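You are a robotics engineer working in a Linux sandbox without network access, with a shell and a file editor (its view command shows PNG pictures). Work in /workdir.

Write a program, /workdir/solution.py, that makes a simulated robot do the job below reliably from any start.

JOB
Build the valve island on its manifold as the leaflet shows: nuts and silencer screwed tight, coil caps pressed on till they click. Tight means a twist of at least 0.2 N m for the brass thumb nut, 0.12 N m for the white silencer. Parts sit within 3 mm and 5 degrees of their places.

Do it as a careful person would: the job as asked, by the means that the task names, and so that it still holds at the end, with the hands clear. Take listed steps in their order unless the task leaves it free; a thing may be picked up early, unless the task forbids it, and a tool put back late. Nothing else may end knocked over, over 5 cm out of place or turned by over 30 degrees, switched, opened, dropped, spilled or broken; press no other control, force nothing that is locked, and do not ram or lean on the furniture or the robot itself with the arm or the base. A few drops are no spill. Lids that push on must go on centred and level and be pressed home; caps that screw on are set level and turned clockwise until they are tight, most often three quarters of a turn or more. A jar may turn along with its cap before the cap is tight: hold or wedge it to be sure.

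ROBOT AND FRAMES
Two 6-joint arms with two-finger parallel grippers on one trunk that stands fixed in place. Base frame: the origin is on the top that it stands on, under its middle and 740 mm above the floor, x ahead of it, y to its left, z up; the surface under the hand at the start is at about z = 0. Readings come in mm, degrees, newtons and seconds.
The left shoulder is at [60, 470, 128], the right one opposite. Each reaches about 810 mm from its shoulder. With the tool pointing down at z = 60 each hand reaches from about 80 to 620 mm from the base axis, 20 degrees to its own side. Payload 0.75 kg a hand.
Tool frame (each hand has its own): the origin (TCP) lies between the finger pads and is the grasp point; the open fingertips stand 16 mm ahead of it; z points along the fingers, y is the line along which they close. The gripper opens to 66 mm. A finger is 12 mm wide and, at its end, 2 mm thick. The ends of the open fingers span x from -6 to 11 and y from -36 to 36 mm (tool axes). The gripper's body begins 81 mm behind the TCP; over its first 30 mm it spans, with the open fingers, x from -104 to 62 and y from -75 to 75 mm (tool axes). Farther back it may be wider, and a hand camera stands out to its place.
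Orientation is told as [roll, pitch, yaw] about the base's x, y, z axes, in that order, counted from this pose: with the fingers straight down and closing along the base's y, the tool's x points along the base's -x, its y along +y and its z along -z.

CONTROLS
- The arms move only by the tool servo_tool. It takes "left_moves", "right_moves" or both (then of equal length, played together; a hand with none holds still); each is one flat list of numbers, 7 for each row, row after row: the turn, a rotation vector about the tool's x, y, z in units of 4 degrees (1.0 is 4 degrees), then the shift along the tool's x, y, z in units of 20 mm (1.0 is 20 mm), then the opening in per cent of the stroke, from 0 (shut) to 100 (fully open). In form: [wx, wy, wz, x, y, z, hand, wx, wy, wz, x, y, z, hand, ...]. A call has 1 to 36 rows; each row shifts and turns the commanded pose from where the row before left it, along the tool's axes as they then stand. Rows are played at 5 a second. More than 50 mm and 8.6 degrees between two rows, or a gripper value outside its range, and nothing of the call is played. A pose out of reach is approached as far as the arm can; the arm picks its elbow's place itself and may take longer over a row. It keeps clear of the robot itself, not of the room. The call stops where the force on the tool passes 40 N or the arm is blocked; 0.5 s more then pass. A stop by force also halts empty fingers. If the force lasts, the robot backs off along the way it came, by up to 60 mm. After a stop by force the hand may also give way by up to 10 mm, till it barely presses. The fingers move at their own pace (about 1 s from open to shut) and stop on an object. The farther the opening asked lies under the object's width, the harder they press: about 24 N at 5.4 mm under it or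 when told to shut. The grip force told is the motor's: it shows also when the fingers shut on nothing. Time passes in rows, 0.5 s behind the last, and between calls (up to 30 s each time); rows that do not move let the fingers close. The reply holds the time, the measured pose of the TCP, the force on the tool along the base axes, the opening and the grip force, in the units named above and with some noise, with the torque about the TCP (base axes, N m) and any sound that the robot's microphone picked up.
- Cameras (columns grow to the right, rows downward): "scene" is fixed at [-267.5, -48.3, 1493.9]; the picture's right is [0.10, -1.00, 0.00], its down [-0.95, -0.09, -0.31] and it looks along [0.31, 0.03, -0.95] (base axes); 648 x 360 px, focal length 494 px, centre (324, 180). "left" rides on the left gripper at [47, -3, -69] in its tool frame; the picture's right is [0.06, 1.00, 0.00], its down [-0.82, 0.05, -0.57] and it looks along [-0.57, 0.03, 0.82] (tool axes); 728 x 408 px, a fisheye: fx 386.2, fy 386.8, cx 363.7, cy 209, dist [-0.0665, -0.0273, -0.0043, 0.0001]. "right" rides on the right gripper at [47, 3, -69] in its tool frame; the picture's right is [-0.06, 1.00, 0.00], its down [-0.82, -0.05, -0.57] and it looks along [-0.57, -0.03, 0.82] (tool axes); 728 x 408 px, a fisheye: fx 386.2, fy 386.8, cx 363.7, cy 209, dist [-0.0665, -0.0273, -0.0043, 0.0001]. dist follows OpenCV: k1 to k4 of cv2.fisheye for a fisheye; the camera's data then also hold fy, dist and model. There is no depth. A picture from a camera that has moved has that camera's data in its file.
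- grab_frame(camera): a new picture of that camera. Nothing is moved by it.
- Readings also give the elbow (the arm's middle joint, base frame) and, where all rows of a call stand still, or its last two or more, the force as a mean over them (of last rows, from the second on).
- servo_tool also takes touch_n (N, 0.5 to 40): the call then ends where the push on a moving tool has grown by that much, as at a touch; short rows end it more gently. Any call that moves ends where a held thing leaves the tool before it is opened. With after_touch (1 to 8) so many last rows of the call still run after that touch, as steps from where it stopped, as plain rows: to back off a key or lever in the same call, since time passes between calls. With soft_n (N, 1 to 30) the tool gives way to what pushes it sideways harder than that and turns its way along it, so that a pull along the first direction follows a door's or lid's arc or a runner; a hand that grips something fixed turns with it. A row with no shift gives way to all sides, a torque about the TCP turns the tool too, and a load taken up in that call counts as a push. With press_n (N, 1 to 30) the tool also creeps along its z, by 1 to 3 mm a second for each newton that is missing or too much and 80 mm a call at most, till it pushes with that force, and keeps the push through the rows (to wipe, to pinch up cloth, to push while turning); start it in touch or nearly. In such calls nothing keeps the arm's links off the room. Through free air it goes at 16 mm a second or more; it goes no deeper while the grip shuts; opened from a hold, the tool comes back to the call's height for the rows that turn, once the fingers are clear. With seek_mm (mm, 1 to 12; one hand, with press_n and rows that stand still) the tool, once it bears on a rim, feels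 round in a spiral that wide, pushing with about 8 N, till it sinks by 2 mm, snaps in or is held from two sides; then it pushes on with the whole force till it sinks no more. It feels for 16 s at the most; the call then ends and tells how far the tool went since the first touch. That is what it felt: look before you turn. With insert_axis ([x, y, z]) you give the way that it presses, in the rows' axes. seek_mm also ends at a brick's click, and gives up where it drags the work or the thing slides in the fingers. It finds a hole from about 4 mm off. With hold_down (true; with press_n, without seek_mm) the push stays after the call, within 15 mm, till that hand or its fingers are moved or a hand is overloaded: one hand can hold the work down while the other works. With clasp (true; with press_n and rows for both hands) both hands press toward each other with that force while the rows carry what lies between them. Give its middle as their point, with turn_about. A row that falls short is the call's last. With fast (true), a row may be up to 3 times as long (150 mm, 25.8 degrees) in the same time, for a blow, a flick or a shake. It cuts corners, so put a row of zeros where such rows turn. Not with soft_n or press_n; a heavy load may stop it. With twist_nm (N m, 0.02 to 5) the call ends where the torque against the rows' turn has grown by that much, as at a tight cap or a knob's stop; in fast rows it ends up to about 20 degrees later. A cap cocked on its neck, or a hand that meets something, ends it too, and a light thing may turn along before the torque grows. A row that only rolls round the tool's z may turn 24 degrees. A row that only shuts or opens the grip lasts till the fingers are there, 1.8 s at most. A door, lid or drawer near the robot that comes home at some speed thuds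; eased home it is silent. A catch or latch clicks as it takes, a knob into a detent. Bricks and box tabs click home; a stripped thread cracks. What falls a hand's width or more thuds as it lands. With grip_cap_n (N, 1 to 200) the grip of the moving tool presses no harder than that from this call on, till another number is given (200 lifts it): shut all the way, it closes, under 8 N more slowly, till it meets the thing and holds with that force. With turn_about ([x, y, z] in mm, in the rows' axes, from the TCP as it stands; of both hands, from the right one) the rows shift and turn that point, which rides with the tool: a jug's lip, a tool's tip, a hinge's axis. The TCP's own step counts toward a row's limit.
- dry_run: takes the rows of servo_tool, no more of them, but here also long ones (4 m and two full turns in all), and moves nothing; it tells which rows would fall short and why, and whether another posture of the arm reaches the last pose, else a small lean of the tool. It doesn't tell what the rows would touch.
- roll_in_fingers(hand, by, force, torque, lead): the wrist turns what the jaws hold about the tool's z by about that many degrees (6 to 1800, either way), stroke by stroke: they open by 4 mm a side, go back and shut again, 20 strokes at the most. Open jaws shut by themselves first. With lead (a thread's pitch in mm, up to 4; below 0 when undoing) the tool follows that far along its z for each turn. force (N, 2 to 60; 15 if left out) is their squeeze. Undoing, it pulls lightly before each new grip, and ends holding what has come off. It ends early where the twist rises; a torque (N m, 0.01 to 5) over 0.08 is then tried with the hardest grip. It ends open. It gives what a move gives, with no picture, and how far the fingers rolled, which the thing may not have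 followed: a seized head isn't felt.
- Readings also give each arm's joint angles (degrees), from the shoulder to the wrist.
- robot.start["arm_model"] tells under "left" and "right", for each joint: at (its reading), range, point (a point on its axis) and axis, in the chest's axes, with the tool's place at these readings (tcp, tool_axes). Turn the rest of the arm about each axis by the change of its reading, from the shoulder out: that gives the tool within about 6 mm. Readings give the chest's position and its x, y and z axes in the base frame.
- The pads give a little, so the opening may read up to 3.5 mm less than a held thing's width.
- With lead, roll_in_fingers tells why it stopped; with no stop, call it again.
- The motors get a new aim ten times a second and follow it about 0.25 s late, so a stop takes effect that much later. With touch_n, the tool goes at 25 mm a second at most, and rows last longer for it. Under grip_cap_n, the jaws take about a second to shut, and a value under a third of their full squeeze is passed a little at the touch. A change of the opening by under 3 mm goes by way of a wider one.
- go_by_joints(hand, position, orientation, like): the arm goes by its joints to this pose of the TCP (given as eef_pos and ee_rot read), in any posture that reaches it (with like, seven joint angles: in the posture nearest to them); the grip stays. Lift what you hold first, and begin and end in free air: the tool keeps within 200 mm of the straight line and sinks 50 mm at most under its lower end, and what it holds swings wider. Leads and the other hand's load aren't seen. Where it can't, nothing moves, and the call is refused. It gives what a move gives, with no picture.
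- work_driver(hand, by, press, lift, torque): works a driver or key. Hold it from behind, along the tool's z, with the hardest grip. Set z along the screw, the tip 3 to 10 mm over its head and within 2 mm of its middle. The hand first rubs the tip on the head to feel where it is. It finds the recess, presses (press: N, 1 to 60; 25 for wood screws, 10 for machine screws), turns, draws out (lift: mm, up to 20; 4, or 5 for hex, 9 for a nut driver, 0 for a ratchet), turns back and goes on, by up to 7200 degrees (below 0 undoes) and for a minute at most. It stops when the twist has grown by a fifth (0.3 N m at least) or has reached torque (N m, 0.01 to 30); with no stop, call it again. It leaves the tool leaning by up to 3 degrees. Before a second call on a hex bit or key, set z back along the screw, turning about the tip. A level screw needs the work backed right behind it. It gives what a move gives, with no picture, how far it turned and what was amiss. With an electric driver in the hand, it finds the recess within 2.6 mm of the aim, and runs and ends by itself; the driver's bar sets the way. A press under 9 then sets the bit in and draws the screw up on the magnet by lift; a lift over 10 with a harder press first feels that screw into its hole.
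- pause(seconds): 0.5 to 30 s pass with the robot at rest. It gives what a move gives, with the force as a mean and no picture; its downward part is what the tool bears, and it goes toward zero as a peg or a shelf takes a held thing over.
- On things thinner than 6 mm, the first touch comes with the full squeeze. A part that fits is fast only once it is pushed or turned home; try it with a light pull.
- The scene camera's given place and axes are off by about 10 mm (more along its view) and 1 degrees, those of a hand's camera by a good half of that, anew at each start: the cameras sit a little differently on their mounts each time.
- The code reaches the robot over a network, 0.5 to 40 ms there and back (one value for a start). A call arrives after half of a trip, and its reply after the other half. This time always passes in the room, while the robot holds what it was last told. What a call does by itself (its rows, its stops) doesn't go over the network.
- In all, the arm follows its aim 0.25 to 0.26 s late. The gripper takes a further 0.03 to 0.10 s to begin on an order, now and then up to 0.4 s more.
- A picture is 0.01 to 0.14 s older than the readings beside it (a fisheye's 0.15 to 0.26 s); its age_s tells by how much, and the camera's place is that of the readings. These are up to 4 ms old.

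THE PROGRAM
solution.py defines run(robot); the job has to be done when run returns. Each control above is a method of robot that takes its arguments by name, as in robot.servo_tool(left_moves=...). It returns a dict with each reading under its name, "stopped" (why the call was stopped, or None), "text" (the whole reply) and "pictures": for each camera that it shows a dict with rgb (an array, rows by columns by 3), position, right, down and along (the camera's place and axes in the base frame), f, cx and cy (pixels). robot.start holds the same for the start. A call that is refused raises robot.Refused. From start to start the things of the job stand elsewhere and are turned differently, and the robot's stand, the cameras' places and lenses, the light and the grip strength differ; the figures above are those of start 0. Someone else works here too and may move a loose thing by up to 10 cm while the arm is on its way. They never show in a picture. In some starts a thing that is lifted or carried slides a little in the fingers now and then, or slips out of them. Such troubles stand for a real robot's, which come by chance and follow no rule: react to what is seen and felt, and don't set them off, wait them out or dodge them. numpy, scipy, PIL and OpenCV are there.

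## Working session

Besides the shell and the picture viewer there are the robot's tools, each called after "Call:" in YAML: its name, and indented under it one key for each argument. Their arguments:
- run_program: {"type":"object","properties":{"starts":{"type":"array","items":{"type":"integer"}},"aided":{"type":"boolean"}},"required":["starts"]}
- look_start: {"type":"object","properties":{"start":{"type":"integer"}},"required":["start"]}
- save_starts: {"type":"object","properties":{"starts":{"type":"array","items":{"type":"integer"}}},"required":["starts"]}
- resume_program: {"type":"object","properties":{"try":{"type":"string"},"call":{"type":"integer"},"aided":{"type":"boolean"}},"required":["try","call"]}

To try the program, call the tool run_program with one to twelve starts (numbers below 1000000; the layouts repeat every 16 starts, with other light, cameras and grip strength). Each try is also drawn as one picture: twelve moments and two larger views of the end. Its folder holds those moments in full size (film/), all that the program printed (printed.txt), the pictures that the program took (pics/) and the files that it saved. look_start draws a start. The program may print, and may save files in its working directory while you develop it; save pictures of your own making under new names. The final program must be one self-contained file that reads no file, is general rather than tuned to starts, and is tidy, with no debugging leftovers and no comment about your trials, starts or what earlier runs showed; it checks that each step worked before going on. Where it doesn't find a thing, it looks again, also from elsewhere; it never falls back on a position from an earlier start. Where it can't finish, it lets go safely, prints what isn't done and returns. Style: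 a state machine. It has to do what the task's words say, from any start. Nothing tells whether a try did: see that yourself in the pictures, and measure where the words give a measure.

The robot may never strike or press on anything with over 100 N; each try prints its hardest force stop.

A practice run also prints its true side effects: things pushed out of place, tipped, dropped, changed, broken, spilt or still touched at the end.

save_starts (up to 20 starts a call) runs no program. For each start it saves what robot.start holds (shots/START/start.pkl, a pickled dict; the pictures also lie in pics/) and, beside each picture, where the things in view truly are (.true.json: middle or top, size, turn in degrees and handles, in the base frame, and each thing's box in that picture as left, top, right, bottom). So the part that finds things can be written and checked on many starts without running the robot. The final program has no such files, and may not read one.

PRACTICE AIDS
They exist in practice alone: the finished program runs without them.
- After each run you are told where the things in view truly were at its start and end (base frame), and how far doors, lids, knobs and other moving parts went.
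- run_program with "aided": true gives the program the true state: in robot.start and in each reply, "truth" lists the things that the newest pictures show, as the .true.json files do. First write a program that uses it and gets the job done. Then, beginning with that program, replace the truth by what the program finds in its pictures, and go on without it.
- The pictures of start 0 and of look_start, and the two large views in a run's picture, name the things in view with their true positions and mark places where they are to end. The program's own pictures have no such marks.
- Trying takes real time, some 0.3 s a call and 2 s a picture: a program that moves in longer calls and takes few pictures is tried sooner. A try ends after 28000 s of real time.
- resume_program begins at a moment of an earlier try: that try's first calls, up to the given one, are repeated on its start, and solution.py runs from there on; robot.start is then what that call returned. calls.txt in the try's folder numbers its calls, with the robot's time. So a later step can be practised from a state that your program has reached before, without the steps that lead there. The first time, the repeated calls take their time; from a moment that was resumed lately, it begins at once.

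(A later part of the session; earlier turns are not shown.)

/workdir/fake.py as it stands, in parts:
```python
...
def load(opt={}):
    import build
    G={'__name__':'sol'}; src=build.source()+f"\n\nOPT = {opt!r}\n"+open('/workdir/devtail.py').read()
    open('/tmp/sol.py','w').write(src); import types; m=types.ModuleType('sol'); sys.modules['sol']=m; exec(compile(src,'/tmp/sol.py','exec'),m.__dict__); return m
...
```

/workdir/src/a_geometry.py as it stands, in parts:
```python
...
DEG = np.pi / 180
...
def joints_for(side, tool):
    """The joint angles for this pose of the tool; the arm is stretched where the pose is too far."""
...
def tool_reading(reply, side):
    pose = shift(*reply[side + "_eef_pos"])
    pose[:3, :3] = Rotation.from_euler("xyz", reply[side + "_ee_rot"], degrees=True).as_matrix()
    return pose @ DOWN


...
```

Call:
resume_program:
  try: "011_start1"
  call: 69
  aided: true

```text
start 1: the program ran to its end; ended at 226 s after 71 calls; force stops 0; side effects: none; picture: runs/012_start1/film.png
truly, at the start (base frame, mm): green seal plate middle [430.0, 339.0, 16.0], turned -90.0 degrees; blue valve middle [264.0, 356.0, 32.0], turned 154.0 degrees; black coil middle [277.0, -204.0, 15.0], turned 93.0 degrees; green seal plate middle [430.0, 283.0, 16.0], turned -90.0 degrees; silver valve middle [266.0, 248.0, 32.0], turned -13.0 degrees; black coil middle [302.0, -155.0, 15.0], turned 81.0 degrees; green seal plate middle [430.0, 227.0, 16.0], turned -90.0 degrees; silver valve middle [451.0, -25.0, 32.0], turned -92.0 degrees; black coil middle [204.0, -296.0, 15.0], turned 175.0 degrees; green seal plate middle [429.0, 169.0, 16.0], turned -96.0 degrees; blue valve middle [551.0, 291.0, 32.0], turned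 122.0 degrees; black coil middle [260.0, -390.0, 15.0], turned -68.0 degrees; clamp bar middle [213.0, -17.0, 4.0], turned -91.0 degrees; yellow coil cap middle [121.0, 7.0, 7.0], turned 137.0 degrees; yellow coil cap middle [164.0, -101.0, 7.0], turned -174.0 degrees; yellow coil cap middle [387.0, -354.0, 7.0], turned 4.0 degrees
truly, at the end (base frame, mm): green seal plate middle [430.0, 339.0, 16.0], turned -90.0 degrees; blue valve middle [264.0, 356.0, 32.0], turned 154.0 degrees; black coil middle [277.0, -204.0, 15.0], turned 93.0 degrees; silver valve middle [266.0, 248.0, 32.0], turned -13.0 degrees; black coil middle [302.0, -155.0, 15.0], turned 81.0 degrees; green seal plate middle [370.0, -30.0, 34.0], turned -90.0 degrees; silver valve middle [451.0, -25.0, 32.0], turned -92.0 degrees; black coil middle [204.0, -296.0, 15.0], turned 175.0 degrees; green seal plate middle [370.0, 18.0, 34.0], turned -90.0 degrees; blue valve middle [551.0, 291.0, 32.0], turned 122.0 degrees; black coil middle [260.0, -390.0, 15.0], turned -68.0 degrees; clamp bar middle [213.0, -17.0, 4.0], turned -91.0 degrees; yellow coil cap middle [121.0, 7.0, 7.0], turned 137.0 degrees; yellow coil cap middle [164.0, -101.0, 7.0], turned -174.0 degrees; yellow coil cap middle [387.0, -354.0, 7.0], turned 4.0 degrees; yellow coil cap middle [462.0, -248.0, 7.0], turned -168.0 degrees
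real 81 cpu 6 calls 140
```

```bash
cd /workdir; cut -c1-170 runs/012_start1/trace.txt | grep -v "grab_" ; cat > show.py <<'E'
import sys,glob,cv2,numpy as np
run=glob.glob(f'/workdir/runs/{sys.argv[1]}*')[0]; ims=[]
sc=float(sys.argv[2]); 
for n in sys.argv[3:]:
    f=glob.glob(f'{run}/dbg/{int(n):04d}.jpg') if n[0]!='p' else glob.glob(f'{run}/pics/{int(n[1:]):03d}_*.png')
    im=cv2.imread(f[0]); im=cv2.resize(im,(int(728*sc),int(408*sc)),interpolation=cv2.INTER_AREA); ims.append(im)
k=max(1,int(1500//(728*sc)))
while len(ims)%k: ims.append(ims[0]*0)
cv2.imwrite('/workdir/v/a.png',np.vstack([np.hstack(ims[i:i+k]) for i in range(0,len(ims),k)]))
E
ls runs/012_start1/dbg runs/012_start1/pics | tr '\n' ' '
```

```text
== choose @69 real 0 cpu 1 seal plate[ 0. 72.] part 
== approach @69 real 0 cpu 1 seal plate[ 0. 72.] part [ 58.31 224.2    9.68  -6.1 ]
  #70 servo l t_moves=9 [ 43.44 228.14  66.75] w65.8 g0.1 F[-0.9, 1.3, 1.9] t132.3  [1.4]
    fit seal plate s0.98 n342 at [ 58.73 223.89  13.45  -6.34] tilt 0.1 d [-0.    0.11 -0.24 -0.8  -0.26  3.77]
== pick @71 real 4 cpu 2 seal plate[ 0. 72.] part [ 58.73 223.89  13.45  -6.34]
  #72 servo l t_moves=3 [ 64.39 223.    67.06] w42.2 g0.1 F[-5.3, 4.1, 0.3] t133.7  [0.9]
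  #73 servo l t_moves=4 [ 62.94 222.48  47.35] w42.2 g0.2 F[0.9, -1.0, 2.2] t135.1  [0.8]
  #74 servo l t_moves=3 [ 62.79 224.    40.77] w42.2 g0.1 F[1.3, -0.2, 1.5] t136.2  [0.6]
  #75 servo l t_moves=2 [ 62.82 223.94  37.58] w42.2 g0.1 F[1.3, -0.7, 2.1] t137.1  [0.7]
    settled [-0.13 -0.21  0.53 -0.07  0.51  0.87] sag [ 0.18  1.06  0.63  0.05 -0.24  0.55]
  #76 servo l t_moves=4 [ 63.26 223.39  29.08] w42.2 g0.1 F[0.3, -1.2, 2.5] t138.5  [0.6]
  #77 servo l t_moves=4 [ 63.27 223.68  28.59] w25.3 g23.2 F[-0.8, 2.2, 5.3] t140.2  [1.3]
  #78 servo l t_moves=6 [ 62.92 222.35  53.75] w25.3 g23.5 F[0.0, -1.1, -3.7] t142.0  [1.5]
== mount @78 real 10 cpu 2 seal plate[ 0. 72.] part [ 58.73 223.89  13.45  -6.34]
  #79 servo l t_moves=17 [ 0.2  69.87 72.29] w25.3 g23.1 F[0.6, -1.9, 2.0] t146.3  [2.7]
    fit seal plate s0.96 n245 at [-4.77 69.76 57.68 -0.  ] tilt 0.5 d [-0.03  0.24 -0.04 -0.42  0.47  1.14]
    fit group s0.91 n281 at [-0.29  0.04 -0.37 -0.01] tilt 0.1 d [ 0.03  0.13 -0.01 -0.29  0.04 -0.37]
  #81 servo l t_moves=2 [ 8.32 74.32 67.34] w25.3 g22.8 F[0.0, -0.5, 2.3] t147.3  [0.8]
  #82 servo l t_moves=3 [ 3.71 71.81 63.53] w25.3 g23.0 F[0.6, -1.5, 2.7] t148.4  [0.8]
  #83 servo l t_moves=3 [ 4.2  73.4  57.82] w25.3 g22.8 F[-5.5, 7.6, -1.2] t149.6  [1.0]
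  #84 servo l t_moves=3 [ 4.01 69.83 68.59] w25.3 g23.3 F[0.8, 0.0, -4.0] t150.7  [0.8]
  #85 servo l t_moves=3 [ 5.74 72.6  62.59] w25.3 g22.6 F[7.7, -10.6, 0.4] t151.9  [0.8]
  #86 servo l t_moves=3 [ 4.82 70.84 62.9 ] w25.3 g23.0 F[-5.0, 6.0, -0.1] t153.0  [0.8]
  #87 servo l t_moves=2 [ 5.11 72.9  67.46] w25.3 g22.8 F[-4.4, 5.8, -1.3] t153.9  [0.7]
  #88 servo l t_moves=3 [ 4.23 72.29 61.89] w25.3 g23.2 F[0.6, -1.3, 1.9] t155.1  [1.0]
  #89 servo l t_moves=2 [ 4.73 70.72 61.33] w25.3 g22.8 F[-6.0, 9.8, -0.9] t156.0  [0.7]
  #90 servo l t_moves=2 [ 5.19 73.6  66.42] w25.3 g22.4 F[5.1, -4.9, -2.1] t157.0  [0.7]
  #91 servo l t_moves=3 [ 3.21 71.12 61.63] w25.3 g23.1 F[7.1, -11.8, 0.2] t158.1  [1.0]
  #92 servo l t_moves=2 [ 6.54 71.23 62.23] w25.3 g22.9 F[-5.5, 8.0, -2.1] t159.0  [0.7]
    settled [ 0.16 -0.34 -0.09 -1.82 -0.59 -2.55] sag [ 0.05  0.87  1.05  0.09 -0.65  0.13]
    fit seal plate s0.98 n243 at [ 1.95 71.   47.68  0.06] tilt 0.2 d [ 0.03  0.09  0.01 -0.02  0.01  0.03]
    fit group s0.86 n232 at [-0.27 -0.06 -0.13  0.02] tilt 0.1 d [ 0.01  0.14  0.02 -0.27 -0.06 -0.13]
  #94 servo l t_moves=8 [ 4.44 72.24 48.93] w24.7 g23.0 F[1.8, -1.3, 14.7] t161.3  [1.5]
    fit seal plate s0.92 n241 at [-0.12 72.   34.34 -0.42] tilt 0.2 d [ 0.07 -0.15  0.03 -0.02  0.02  0.06]
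  #96 servo l t_moves=3 [ 4.92 74.52 49.12] w33.0 g0.1 F[-5.3, 9.5, 9.3] t162.8  [0.8]
  #97 servo l t_moves=4 [ 2.97 74.19 64.91] w34.0 g0.0 F[3.3, -3.7, -1.4] t164.2  [0.6]
    fit group s0.85 n505 at [-0.19  0.29  0.04 -0.14] tilt 0.1 d [ 0.1   0.01 -0.14 -0.19  0.29  0.04]
    fit seal plate s0.98 n260 at [-0.09 72.24 32.41 -0.33] tilt 0.4 d [ 0.    0.38 -0.19 -0.08  0.01  0.25]
== choose @98 real 33 cpu 3 seal plate[ 0. 24.] part [ 0. 72. 32.  0.]
== approach @98 real 33 cpu 3 seal plate[ 0. 24.] part [ 60.35 283.71  12.39  -0.08]
  #99 servo l t_moves=3 [ 2.44 74.87 87.7 ] w34.0 g0.1 F[0.2, -0.8, -4.0] t166.1  [0.9]
  #100 servo l t_moves=10 [ 47.72 284.52  73.88] w65.8 g0.0 F[0.2, 0.8, 2.3] t168.6  [1.1]
    fit seal plate s0.95 n342 at [ 59.23 281.84  13.34  -0.04] tilt 0.0 d [-0.01  0.05  0.04  0.14  0.63  0.96]
== pick @101 real 36 cpu 4 seal plate[ 0. 24.] part [ 59.23 281.84  13.34  -0.04]
  #102 servo l t_moves=3 [ 63.66 280.37  74.33] w41.6 g0.1 F[-5.5, 3.3, -1.0] t170.0  [0.6]
  #103 servo l t_moves=5 [ 63.96 281.24  47.01] w41.6 g0.1 F[0.9, -1.2, 2.1] t171.5  [0.7]
  #104 servo l t_moves=3 [ 62.01 282.38  40.93] w41.6 g0.0 F[0.8, -1.4, 1.3] t172.7  [0.5]
  #105 servo l t_moves=2 [ 63.38 281.48  39.8 ] w41.6 g0.1 F[-3.4, 2.8, 1.1] t173.6  [0.5]
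    settled [ 0.29  0.01 -0.5  -0.15 -0.36 -1.46] sag [ 0.17  0.89  0.75 -0.14 -0.29  0.4 ]
  #106 servo l t_moves=4 [ 63.3  281.5   27.25] w41.6 g0.1 F[-0.2, -0.9, 1.9] t174.9  [0.6]
  #107 servo l t_moves=4 [ 63.2  281.5   27.05] w25.0 g22.8 F[0.5, 0.9, 5.2] t176.5  [1.0]
  #108 servo l t_moves=6 [ 64.05 281.61  52.12] w25.0 g22.5 F[0.5, 0.2, -4.3] t178.2  [1.1]
== put_down @108 real 42 cpu 4 seal plate[ 0. 24.] part [ 59.23 281.84  13.34  -0.04]
  #109 servo l t_moves=27 [-234.54    8.68   38.26] w25.0 g22.9 F[-0.1, -1.8, 2.8] t184.4  [3.5]
    fit seal plate s0.95 n248 at [-238.55    8.32   24.56    0.21] tilt 0.3 d [ 0.08  0.08 -0.06 -0.06 -0.18  0.55]
  #111 servo l t_moves=4 [-226.86    8.73   20.98] w25.0 g22.8 F[0.0, 0.2, 1.5] t185.9  [0.9]
  #112 servo l t_moves=6 [-227.1     8.54   18.  ] w25.0 g23.3 F[0.4, 4.0, 15.5] t187.6  [1.2]
  #113 servo l t_moves=3 [-227.13    5.44   18.12] w34.0 g0.1 F[1.3, -2.0, 12.4] t189.0  [0.7]
  #114 servo l t_moves=4 [-230.93    4.82   33.13] w34.2 g0.1 F[1.0, -0.2, -4.1] t190.3  [0.6]
== choose @114 real 50 cpu 4 seal plate[ 0. 24.] part [-231.04    8.65    0.     -0.14]
== approach @114 real 51 cpu 4 seal plate[ 0. 24.] part [-231.04    8.65    0.     -0.14]
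  #115 servo l t_moves=15 [-100.76  469.16  273.36] w66.1 g0.1 F[-3.5, 0.1, -3.7] t194.4  [1.7]
  #116 servo r t_moves=13 [-247.17    7.79   52.83] w66.2 g0.0 F[-0.8, -5.9, 0.4] t197.8  [2.2]
    fit seal plate s0.98 n342 at [-231.01   11.74    0.85   -0.09] tilt 0.2 d [0.04 0.17 0.05 0.03 0.58 0.85]
== pick @117 real 57 cpu 5 seal plate[ 0. 24.] part [-231.01   11.74    0.85   -0.09]
  #118 servo r t_moves=4 [-223.93   11.48   51.49] w41.8 g0.1 F[-0.8, -5.2, 0.9] t199.3  [0.8]
  #119 servo r t_moves=4 [-227.73   11.9    32.31] w41.8 g0.0 F[1.5, 1.5, 2.4] t200.7  [0.8]
  #120 servo r t_moves=2 [-226.17   11.69   29.89] w41.8 g0.0 F[-0.1, 0.9, 1.9] t201.6  [0.6]
  #121 servo r t_moves=3 [-226.89   11.38   25.58] w41.8 g0.1 F[0.0, 0.1, 2.6] t202.7  [0.6]
    settled [-0.04 -0.12 -0.4  -0.12 -0.36  0.26] sag [-0.13  1.08  0.57  0.02 -0.34  0.01]
  #122 servo r t_moves=4 [-227.32   12.45   17.48] w41.8 g0.0 F[-0.6, -4.4, 5.3] t204.1  [0.7]
  #123 servo r t_moves=4 [-227.9    13.05   17.77] w25.0 g23.2 F[0.1, -1.7, 5.0] t205.8  [1.1]
  #124 servo r t_moves=6 [-227.98   12.75   43.76] w25.0 g22.8 F[-0.2, 1.3, -4.1] t207.6  [1.4]
== mount @124 real 63 cpu 5 seal plate[ 0. 24.] part [-231.01   11.74    0.85   -0.09]
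  #125 servo r t_moves=18 [ 1.49 23.87 71.5 ] w25.0 g23.6 F[-5.8, -7.2, -0.8] t211.9  [2.7]
    fit seal plate s0.93 n208 at [-2.8  23.49 55.1   0.21] tilt 0.8 d [ 0.08  0.42  0.07 -1.06  1.28  1.23]
    fit group s0.80 n302 at [-1.24 -1.25 -3.77 -0.08] tilt 0.5 d [-0.45  0.14 -0.08 -1.24 -1.25 -3.77]
  #127 servo r t_moves=2 [ 3.62 25.16 68.69] w25.0 g23.1 F[0.9, 0.3, 1.7] t213.0  [0.7]
  #128 servo r t_moves=4 [ 2.06 23.03 59.75] w25.0 g23.1 F[-1.7, -0.7, 1.2] t214.3  [0.9]
  #129 servo r t_moves=2 [ 3.87 22.93 59.84] w25.0 g23.2 F[3.8, 4.6, -0.1] t215.2  [0.7]
  #130 servo r t_moves=2 [ 3.69 23.25 64.65] w25.0 g22.7 F[0.2, 0.5, -3.3] t216.2  [0.7]
  #131 servo r t_moves=3 [ 2.18 23.62 58.72] w25.0 g23.8 F[7.8, 9.9, 0.0] t217.3  [0.8]
  #132 servo r t_moves=2 [ 3.1  21.95 66.16] w25.0 g23.1 F[0.1, 0.8, -3.0] t218.3  [0.7]
  #133 servo r t_moves=3 [ 2.4  23.03 61.94] w25.0 g23.3 F[-2.0, -3.2, 0.2] t219.4  [0.7]
  #134 servo r t_moves=3 [ 2.76 23.42 59.2 ] w25.0 g23.1 F[-2.1, -2.1, 0.7] t220.5  [0.8]
    settled [-0.22 -0.14 -0.43  0.18  0.24 -1.46] sag [-0.01  0.97  0.93  0.11 -0.31 -0.23]
    fit seal plate s0.98 n209 at [-1.25 23.31 43.32  0.29] tilt 0.2 d [ 0.07  0.09 -0.02  0.01 -0.    0.06]
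    fit group s0.86 n231 at [-0.53  0.53 -0.38 -0.17] tilt 0.2 d [-0.06  0.14 -0.17 -0.53  0.53 -0.38]
  #136 servo r t_moves=8 [ 3.61 24.99 47.7 ] w25.0 g22.9 F[0.1, -0.2, 15.0] t222.8  [1.4]
    fit seal plate s0.93 n209 at [-0.53 24.76 31.82 -0.15] tilt 0.1 d [ 0.02 -0.14  0.    0.03 -0.01  0.  ]
  #138 servo r t_moves=3 [ 3.12 28.7  47.89] w34.1 g0.1 F[0.0, 3.4, 11.1] t224.3  [0.8]
  #139 servo r t_moves=4 [ 6.06 26.86 62.83] w33.8 g0.2 F[0.1, 0.9, -3.6] t225.7  [0.6]
    fit group s0.90 n473 at [-0.31  0.51  0.17 -0.17] tilt 0.3 d [-0.28  0.02 -0.17 -0.31  0.51  0.17]
    fit seal plate s0.99 n220 at [-0.29 24.7  32.3  -0.19] tilt 0.3 d [ 0.33  0.29 -0.02 -0.06  0.04  0.25]
== choose @140 real 81 cpu 6 seal plate[  0. -24.] part [ 0. 24. 32.  0.]
runs/012_start1/dbg: 0071.jpg 0080.jpg 0093.jpg 0095.jpg 0098.jpg 0101.jpg 0110.jpg 0117.jpg 0126.jpg 0135.jpg 0137.jpg 0140.jpg  runs/012_start1/pics: 088_left.json 088_left.png 091_left.json 091_left.png 101_left.json 101_left.png 116_left.json 116_left.png 118_left.json 118_left.png 121_left.json 121_left.png 125_left.json 125_left.png 136_left.json 136_left.png 144_right.json 144_right.png 154_right.json 154_right.png 164_right.json 164_right.png 166_right.json 166_right.png 169_right.json 169_right.png 
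```

```bash
cd /workdir; cat > logs.py <<'E'
import pickle,glob,sys,numpy as np
sys.path.insert(0,'/workdir/src')
from a_geometry import *
np.set_printoptions(precision=2,suppress=True,linewidth=220)
def log(run):
    f=open(glob.glob(f'/workdir/runs/{run}*')[0]+'/log.pks','rb'); L=[]
    while True:
        try: L.append(pickle.load(f))
        except EOFError: return L
E
cat > t8.py <<'E'
from logs import *
last={}
for n,name,kw,r,A in log(sys.argv[1]):
    if name!='servo_tool': continue
    h='left' if 'left_moves' in kw else 'right'; q=joints_for(h,tool_reading(r,h))/DEG; a=A[h]['aim']/DEG
    if h in last and int(sys.argv[2])<=n<=int(sys.argv[3]): print(n,' | '.join(f'{a[j]-last[h][0][j]:6.2f} {q[j]-last[h][1][j]:6.2f} {a[j]-q[j]:5.2f}' for j in range(6)))
    last[h]=a,q
E
python3 t8.py 012 70 140
```

```text
72   1.10   1.06  0.04 |   3.07   3.24 -0.35 |  -5.94  -5.50 -0.79 |   0.00   0.19 -0.08 |   2.06   1.68  0.07 |   2.46   2.56 -0.12
73   0.00   0.07 -0.04 |   1.20   0.98 -0.13 |   3.02   2.34 -0.10 |  -0.55  -0.59 -0.04 |  -3.78  -3.65 -0.05 |  -0.90  -0.54 -0.48
74  -0.38  -0.09 -0.33 |   0.47   0.73 -0.39 |   0.25   0.09  0.05 |   0.77   0.58  0.15 |  -0.40  -0.14 -0.31 |   0.00  -0.33 -0.15
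75  -0.06  -0.00 -0.39 |   0.09   0.01 -0.31 |   0.37   0.65 -0.23 |   0.00   0.00  0.15 |  -0.69  -1.05  0.05 |   0.53   0.76 -0.38
76  -0.03  -0.04 -0.38 |   0.87   0.90 -0.34 |   0.53   0.19  0.11 |   0.00   0.05  0.10 |  -1.31  -0.94 -0.32 |  -0.82  -0.60 -0.60
77   0.00   0.05 -0.42 |   0.00   0.06 -0.40 |   0.00  -0.00  0.11 |   0.00  -0.06  0.15 |   0.00   0.03 -0.35 |   0.00   0.07 -0.67
78   0.00  -0.19 -0.23 |  -3.31  -1.72 -1.99 |  -3.06  -2.20 -0.75 |   0.00   0.11  0.04 |   4.60   4.04  0.21 |   0.00  -0.28 -0.40
79 -16.16 -16.44  0.04 |  16.62  15.09 -0.46 | -30.11 -30.60 -0.25 |  -0.54  -0.46 -0.04 |  15.37  15.56  0.02 | -22.57 -22.63 -0.34
81   0.68   0.78 -0.06 |   0.30   0.18 -0.34 |   0.40   0.62 -0.47 |   0.84   0.47  0.32 |  -0.79  -1.04  0.26 |   0.75   0.59 -0.19
82  -0.77  -0.56 -0.27 |   0.23   0.05 -0.16 |   0.37   0.65 -0.74 |   0.00   0.06  0.26 |  -0.49  -0.59  0.36 |  -0.71  -0.50 -0.40
83   0.47   0.15  0.05 |   0.28   0.54 -0.42 |   0.21   0.09 -0.62 |   0.00  -0.03  0.29 |  -0.46   0.00 -0.10 |   0.00   0.04 -0.44
84  -0.44  -0.33 -0.05 |  -1.93  -0.09 -2.26 |  -1.93  -1.90 -0.65 |   0.00   0.30 -0.01 |   1.47   1.42 -0.05 |   0.00  -0.39 -0.05
85   0.67   0.55  0.07 |  -0.17  -0.49 -1.94 |   2.20   2.06 -0.51 |  -0.57  -0.67  0.09 |  -1.66  -1.85  0.15 |   0.69   0.65 -0.01
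86  -0.58  -0.43 -0.08 |   1.81  -0.00 -0.12 |  -0.90  -0.05 -1.35 |   0.70   0.69  0.11 |   0.00  -0.20  0.34 |   0.00  -0.02  0.01
87   0.56   0.34  0.15 |   0.04   0.07 -0.15 |  -1.12  -1.01 -1.47 |  -0.85  -0.54 -0.21 |   1.70   1.58  0.47 |   0.00  -0.04  0.05
88  -0.47  -0.02 -0.30 |   0.17  -0.03  0.04 |   1.40   1.12 -1.18 |   0.00  -0.25  0.05 |  -1.28  -1.28  0.48 |   0.00   0.26 -0.22
89  -0.10  -0.23 -0.17 |   0.33   0.49 -0.12 |  -1.04  -0.81 -1.41 |   0.58   0.50  0.13 |   0.00   0.33  0.15 |  -0.55  -0.28 -0.49
90   0.44   0.21  0.06 |  -1.90  -0.25 -1.77 |  -0.54  -0.51 -1.44 |   0.00  -0.02  0.14 |   1.63   1.27  0.50 |   0.00  -0.24 -0.25
91  -0.51  -0.32 -0.14 |   0.01  -0.10 -1.66 |   1.56   1.11 -0.98 |   0.00   0.02  0.13 |  -1.53  -1.51  0.48 |   0.51   0.12  0.14
92   0.54   0.27  0.13 |   1.76   0.22 -0.11 |  -0.96  -0.52 -1.42 |   0.00   0.04  0.09 |   0.00   0.02  0.46 |   0.00   0.08  0.07
94  -0.48  -0.12 -0.24 |   0.64   0.04  0.48 |   3.38   2.48 -0.52 |   0.00  -0.00  0.09 |  -2.95  -2.41 -0.08 |   0.00   0.37 -0.30
96   0.00   0.17 -0.41 |   0.00   0.01  0.48 |   0.00  -0.05 -0.48 |   0.00   0.00  0.08 |   0.00   0.51 -0.59 |   0.00   0.59 -0.89
97   0.00  -0.19 -0.22 |  -2.71  -0.58 -1.65 |  -3.06  -1.96 -1.58 |   0.00   0.01  0.07 |   4.15   2.79  0.77 |   0.00  -0.57 -0.32
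99   0.00   0.01 -0.23 |  -0.52  -0.62 -1.55 |  -3.61  -3.21 -1.98 |   0.00  -0.04  0.11 |   4.18   3.98  0.96 |   0.47  -0.01  0.16
100  21.45  21.63 -0.40 | -23.76 -25.05 -0.26 |  47.36  45.67 -0.29 |  -0.90  -0.94  0.15 | -22.54 -21.60  0.03 |  20.82  21.66 -0.69
102   0.72   0.42 -0.09 |   2.65   2.66 -0.27 |  -5.18  -4.31 -1.16 |   0.89   0.66  0.38 |   2.23   1.56  0.69 |   0.45   0.11 -0.35
103   0.09   0.00 -0.00 |   2.07   2.32 -0.52 |   3.35   1.91  0.28 |   0.00   0.28  0.10 |  -4.85  -3.77 -0.40 |   0.00  -0.07 -0.28
104   0.17   0.04  0.12 |   0.16  -0.07 -0.29 |   0.78   1.40 -0.34 |  -0.64  -0.14 -0.39 |  -1.15  -1.66  0.11 |   0.00  -0.16 -0.12
105   0.12   0.24  0.01 |   0.52   0.32 -0.09 |  -1.17  -0.30 -1.22 |  -0.25  -0.59 -0.05 |   0.00  -0.12  0.23 |   0.14   0.11 -0.09
106  -0.47  -0.22 -0.24 |   1.05   1.11 -0.16 |   1.65   0.83 -0.40 |   0.73   0.55  0.13 |  -1.87  -1.92  0.28 |   0.23   0.26 -0.11
107   0.00  -0.01 -0.23 |   0.00   0.00 -0.16 |   0.00   0.04 -0.44 |   0.00   0.00  0.13 |   0.00  -0.04  0.32 |   0.00  -0.01 -0.11
108   0.00   0.05 -0.28 |  -3.63  -1.93 -1.86 |  -2.53  -2.14 -0.82 |   0.00   0.04  0.09 |   4.13   4.26  0.18 |   0.00  -0.01 -0.10
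109 -48.07 -48.37  0.02 |  17.07  15.00  0.21 | -23.45 -23.22 -1.05 |  -0.24  -0.26  0.11 |   8.34   8.00  0.53 | -48.44 -48.56  0.02
111   0.69   0.62  0.09 |   1.50   1.84 -0.14 |   0.70   0.09 -0.44 |   0.75   0.58  0.28 |  -2.09  -1.36 -0.20 |   0.90   0.86  0.06
112  -0.60  -0.03 -0.48 |   0.55  -0.20  0.61 |   0.98   0.97 -0.43 |  -0.72   0.00 -0.44 |  -1.85  -1.38 -0.68 |  -0.77  -0.07 -0.65
113   0.00  -0.04 -0.45 |   0.00   0.05  0.56 |   0.00  -0.12 -0.31 |   0.00  -0.05 -0.39 |   0.00  -0.73  0.05 |   0.00  -0.22 -0.43
114   0.00  -0.38 -0.07 |  -3.29  -0.95 -1.78 |  -2.31  -1.27 -1.35 |   0.00  -0.12 -0.27 |   2.72   2.35  0.42 |   0.00  -0.14 -0.29
115  68.59  68.49  0.03 | -58.02 -59.71 -0.09 |  35.58  34.99 -0.77 |  -2.32  -2.98  0.39 |  34.53  34.87  0.09 |  67.32  66.88  0.15
118  -2.98  -2.98  0.06 |   1.03   1.26 -0.22 |  -1.36  -1.74 -1.01 |   0.00   0.00 -0.29 |   0.00   0.31 -0.08 |  -3.04  -3.07  0.37
119   0.73   0.64  0.15 |   1.34   1.55 -0.43 |   2.57   1.60 -0.04 |   0.00  -0.34  0.05 |  -3.17  -3.31  0.06 |   0.94   1.26  0.05
120  -0.45  -0.23 -0.07 |   0.18   0.13 -0.37 |   0.39   0.32  0.03 |   0.00   0.07 -0.02 |  -0.76  -0.64 -0.06 |  -1.07  -0.77 -0.24
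121   0.48   0.07  0.34 |   0.34   0.28 -0.31 |   0.30   0.48 -0.15 |   0.00   0.03 -0.05 |  -0.68  -0.86  0.12 |   0.00  -0.25  0.01
122   0.02   0.08  0.28 |   1.07   0.89 -0.13 |   0.49   0.31  0.03 |   0.00   0.01 -0.06 |  -1.52  -1.30 -0.09 |   0.55   0.46  0.09
123   0.00   0.13  0.15 |   0.00  -0.01 -0.11 |   0.00  -0.04  0.07 |   0.00  -0.10  0.04 |   0.00  -0.06 -0.03 |   0.00   0.08  0.01
124   0.00  -0.01  0.16 |  -4.05  -2.35 -1.81 |  -2.70  -1.80 -0.83 |   0.00   0.05 -0.01 |   4.57   4.36  0.17 |   0.00   0.10 -0.08
125 -25.06 -24.85 -0.05 |  19.54  18.02 -0.29 | -36.70 -36.66 -0.86 |   0.36   0.32  0.03 |  18.84  18.77  0.24 | -25.31 -25.34 -0.06
127   0.50   0.26  0.19 |   0.21   0.22 -0.30 |   0.91   0.16 -0.11 |  -1.20  -1.00 -0.17 |  -1.15  -0.91  0.00 |   0.99   0.61  0.32
128  -0.53  -0.21 -0.12 |   0.19   0.39 -0.49 |   0.96   1.03 -0.19 |   0.70   0.59 -0.05 |  -0.81  -0.67 -0.14 |   0.00   0.09  0.23
129   0.44   0.02  0.29 |  -1.48  -0.05 -1.92 |   0.42   0.08  0.16 |  -0.77  -0.51 -0.31 |  -0.70  -0.36 -0.47 |   0.00   0.11  0.11
130   0.09   0.02  0.37 |  -0.34  -0.06 -2.20 |  -1.51  -0.83 -0.53 |   0.00   0.05 -0.36 |   1.46   1.02 -0.04 |  -0.56  -0.59  0.14
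131   0.04   0.18  0.23 |  -0.02  -0.11 -2.12 |   1.63   1.34 -0.24 |   0.00  -0.08 -0.28 |  -1.30  -1.51  0.17 |   0.75   0.69  0.19
132  -0.47  -0.19 -0.05 |  -0.18  -0.24 -2.06 |  -1.84  -1.02 -1.07 |   0.00   0.02 -0.30 |   1.74   1.61  0.30 |  -0.82  -0.69  0.06
133   0.47   0.21  0.21 |   1.75   0.09 -0.40 |   1.37   0.65 -0.35 |   0.00  -0.22 -0.08 |  -1.38  -0.99 -0.09 |   0.74   0.75  0.06
134  -0.57  -0.16 -0.20 |   0.30   0.07 -0.17 |   0.24   0.40 -0.52 |   0.64   0.43  0.14 |  -0.51  -0.69  0.10 |  -0.85  -0.85  0.06
136  -0.02  -0.06 -0.16 |   1.11   1.03 -0.09 |   1.52   0.37  0.64 |   0.00   0.21 -0.07 |  -2.43  -1.37 -0.96 |   0.86   0.39  0.52
138   0.00   0.23 -0.39 |   0.00  -0.09  0.00 |   0.00   0.14  0.50 |   0.00   0.10 -0.18 |   0.00  -0.93 -0.03 |   0.00   0.19  0.34
139   0.00  -0.31 -0.08 |  -2.53  -0.35 -2.17 |  -3.63  -2.27 -0.86 |   0.00  -0.15 -0.03 |   3.14   3.01  0.10 |   0.00   0.04  0.29
```

```bash
cd /workdir; cat runs/007_start0/solution.py; ls old; cat runs/007_start0/printed.txt | head -60
```

```text
import sys; sys.path.insert(0,'/workdir')
from lib0 import *
def run(robot):
    g=Rig(robot); rng=np.random.default_rng(1); h='right'; out=[]
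    g.jump('left',mk([300,400,300],[0,0,0]))
    T=mk([280,-60,150],[0,0,0]); g.jump(h,T); q0=ik(h,T); D=np.radians
    def path(qs,tag):
        R=[]
        for q in qs:
            U=fk(h,q); R+=rows(g.cmd[h],U,100); g.cmd[h]=U
        r=robot.servo_tool(right_moves=R); q=ik(h,pose(r,h)); out.append((tag,np.degrees(qs[-1]-q0),np.degrees(q-q0),r['t'])); return q
    sg=np.array([1,1,1,1,-1,1.]); db=np.array([.25,.7,.55,.25,.25,.25])
    for back,n in ((1.,1),(1.,4),(.5,1),(.5,3)):
        for i in range(9):
            d=D(rng.uniform(-.2,.2,6))*(i>2); a=q0+d-sg*D(db+back); b=q0+d+sg*D(db)
            path([a,a,a+sg*D(2*db)]+[a+sg*D(2*db)+sg*D(back)*(k+1)/n for k in range(n)],f'A{back}_{n}')
    for n in (6,12):
        for i in range(9):
            d=D(rng.uniform(-.2,.2,6))*(i>2)
            path([q0+d+(-1)**k*D(db)*(3.5-3*k/n) for k in range(n)]+[q0+d],f'B{n}')
    for hold in (2,):
        for i in range(9):
            d=D(rng.uniform(-.2,.2,6))*(i>2)
            path([q0+d+(-1)**k*D(db)*(2.5-1.8*k/6) for k in range(6) for _ in range(hold)]+[q0+d],f'B2')
    a=q0-sg*D(2); path([a,a],'C0')
    for i in range(1,45): path([a+sg*D(.08*i)],'C')
    b=a+sg*D(.08*44)
    for i in range(1,25): path([b-sg*D(.12*i)],'Cb')
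    # pulses
    path([q0+sg*D(2)]*2,'P0'); path([q0-sg*D(1.5)]*2,'P0'); q=path([q0],'P0'); off=D([0,.7,.5,0,0,0])
    for amp in (1,1.2,1.4,1.6,1.8,2,2.3,2.6,3):
        for s in (1,1,-1,-1):
            c=q-off; path([c],'Pc'); q=path([c+s*sg*D(db)*amp,c],f'P{amp*s}')
    pickle.dump(out,open('out.pkl','wb'))
an1.py
an10.py
an2.py
an3.py
an4.py
an5.py
an6.py
an7.py
an8.py
an9.py
```

```bash
cd /workdir; python3 - <<'E'
import pickle,numpy as np
np.set_printoptions(precision=2,suppress=True,linewidth=200)
for s in (0,1):
    O=pickle.load(open(f'runs/007_start{s}/out.pkl','rb'))
    for tag in ('A1.0_1','A1.0_4','A0.5_1','A0.5_3','B6','B12','B2'):
        E=np.array([c-q for t,c,q,_ in O if t==tag]); print(s,tag,E.mean(0),E.std(0))
O=pickle.load(open(f'runs/007_start0/out.pkl','rb'))
for t,c,q,_ in O:
    if t in('C',): print(c[0].round(2),c-q)
E
```

```text
0 A1.0_1 [ 0.02 -0.34  0.12  0.28 -0.09  0.09] [0.08 0.13 0.29 0.09 0.21 0.14]
0 A1.0_4 [ 0.06 -0.33 -0.04  0.19 -0.02  0.16] [0.08 0.12 0.12 0.1  0.13 0.14]
0 A0.5_1 [ 0.04 -0.24 -0.01  0.19 -0.2   0.08] [0.07 0.16 0.29 0.11 0.26 0.09]
0 A0.5_3 [ 0.07 -0.32  0.08  0.19 -0.28  0.  ] [0.06 0.11 0.2  0.11 0.19 0.1 ]
0 B6 [-0.15 -1.08 -0.23  0.22 -0.19 -0.27] [0.06 0.16 0.24 0.05 0.16 0.11]
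0 B12 [-0.2  -1.23 -0.05  0.19 -0.23 -0.4 ] [0.05 0.11 0.2  0.09 0.22 0.1 ]
0 B2 [-0.09 -1.52  0.44  0.26 -0.49 -0.19] [0.12 0.2  0.18 0.07 0.13 0.11]
1 A1.0_1 [ 0.1  -0.15 -0.25  0.21 -0.05  0.19] [0.1  0.1  0.2  0.08 0.19 0.13]
1 A1.0_4 [ 0.08 -0.32 -0.15  0.23 -0.02  0.01] [0.06 0.15 0.2  0.1  0.14 0.08]
1 A0.5_1 [-0.03 -0.26 -0.18  0.2  -0.19 -0.01] [0.07 0.12 0.25 0.12 0.14 0.16]
1 A0.5_3 [ 0.03 -0.31 -0.04  0.28 -0.24  0.02] [0.08 0.14 0.26 0.12 0.24 0.11]
1 B6 [-0.09 -1.19 -0.1   0.18 -0.25 -0.1 ] [0.07 0.19 0.21 0.07 0.14 0.09]
1 B12 [-0.26 -1.24 -0.01  0.17 -0.32 -0.26] [0.08 0.19 0.29 0.06 0.19 0.13]
1 B2 [-0.16 -1.42  0.44  0.26 -0.57 -0.15] [0.1  0.2  0.37 0.1  0.19 0.14]
-1.92 [-0.13 -1.86 -0.4  -0.04 -0.31 -0.4 ]
-1.84 [-0.05 -1.78 -0.32  0.04 -0.39 -0.32]
-1.76 [-0.11 -1.66 -0.21  0.16 -0.41 -0.28]
-1.68 [-0.07 -1.52 -0.19  0.24 -0.49 -0.24]
-1.6 [-0.1  -1.47 -0.02  0.32 -0.63 -0.17]
-1.52 [-0.11 -1.4   0.06  0.4  -0.7  -0.18]
-1.44 [-0.17 -1.35  0.28  0.47 -0.9  -0.23]
-1.36 [-0.1  -1.19  0.25  0.23 -0.78 -0.24]
-1.28 [-0.02 -1.13  0.36  0.26 -0.79 -0.15]
-1.2 [-0.17 -1.05  0.45  0.38 -0.75 -0.11]
-1.12 [-0.22 -0.99  0.54  0.49 -0.46 -0.27]
-1.04 [-0.31 -0.92  0.6   0.48 -0.57 -0.34]
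-0.96 [-0.21 -0.89  0.73  0.43 -0.83 -0.24]
-0.88 [-0.22 -0.76  0.71  0.55 -0.72 -0.15]
-0.8 [-0.22 -0.75  0.82  0.59 -0.68 -0.25]
-0.72 [-0.12 -0.77  0.8   0.54 -0.73 -0.04]
-0.64 [-0.19 -0.82  0.84  0.53 -0.7  -0.11]
-0.56 [-0.15 -0.72  0.62  0.57 -0.64 -0.06]
-0.48 [-0.22 -0.65  0.61  0.65 -0.62 -0.14]
-0.4 [-0.14 -0.72  0.63  0.6  -0.68 -0.04]
-0.32 [-0.18 -0.83  0.71  0.73 -0.65  0.01]
-0.24 [-0.11 -0.85  0.57  0.41 -0.53 -0.28]
-0.16 [-0.09 -0.89  0.55  0.49 -0.61 -0.27]
-0.08 [-0.12 -0.8   0.61  0.57 -0.67 -0.2 ]
0.0 [-0.13 -0.76  0.68  0.6  -0.62 -0.2 ]
0.08 [-0.16 -0.8   0.78  0.64 -0.74 -0.22]
0.16 [-0.2  -0.71  0.66  0.72 -0.62 -0.26]
0.24 [-0.15 -0.9   0.68  0.26 -0.65 -0.25]
0.32 [-0.04 -0.85  0.77  0.25 -0.76 -0.13]
0.4 [-0.05 -0.82  0.55  0.43 -0.68 -0.04]
0.48 [-0.16 -0.71  0.55  0.51 -0.7  -0.06]
0.56 [-0.11 -0.63  0.62  0.49 -0.59  0.  ]
0.64 [-0.14 -0.67  0.56  0.57 -0.41  0.08]
0.72 [-0.11 -0.56  0.18  0.46 -0.15 -0.36]
0.8 [-0.04 -0.64  0.26  0.41 -0.25 -0.27]
0.88 [ 0.01 -0.95  0.48  0.31 -0.39 -0.2 ]
0.96 [ 0.06 -0.9   0.56  0.39 -0.45 -0.15]
1.04 [-0.05 -0.85  0.64  0.38 -0.55 -0.15]
1.12 [-0.02 -0.73  0.47  0.45 -0.41 -0.11]
1.2 [-0.05 -0.75  0.63  0.49 -0.61 -0.03]
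1.28 [-0.16 -0.81  0.59  0.52 -0.56 -0.13]
1.36 [-0.06 -0.73  0.65  0.55 -0.52 -0.03]
1.44 [-0.04 -1.01  0.9   0.22 -0.73 -0.03]
1.52 [ 0.05 -0.98  0.87  0.26 -0.79  0.06]
```

```bash
cd /workdir; python3 show.py 012 1 71 80 126 135 137 140
```

```text
(no output)
```

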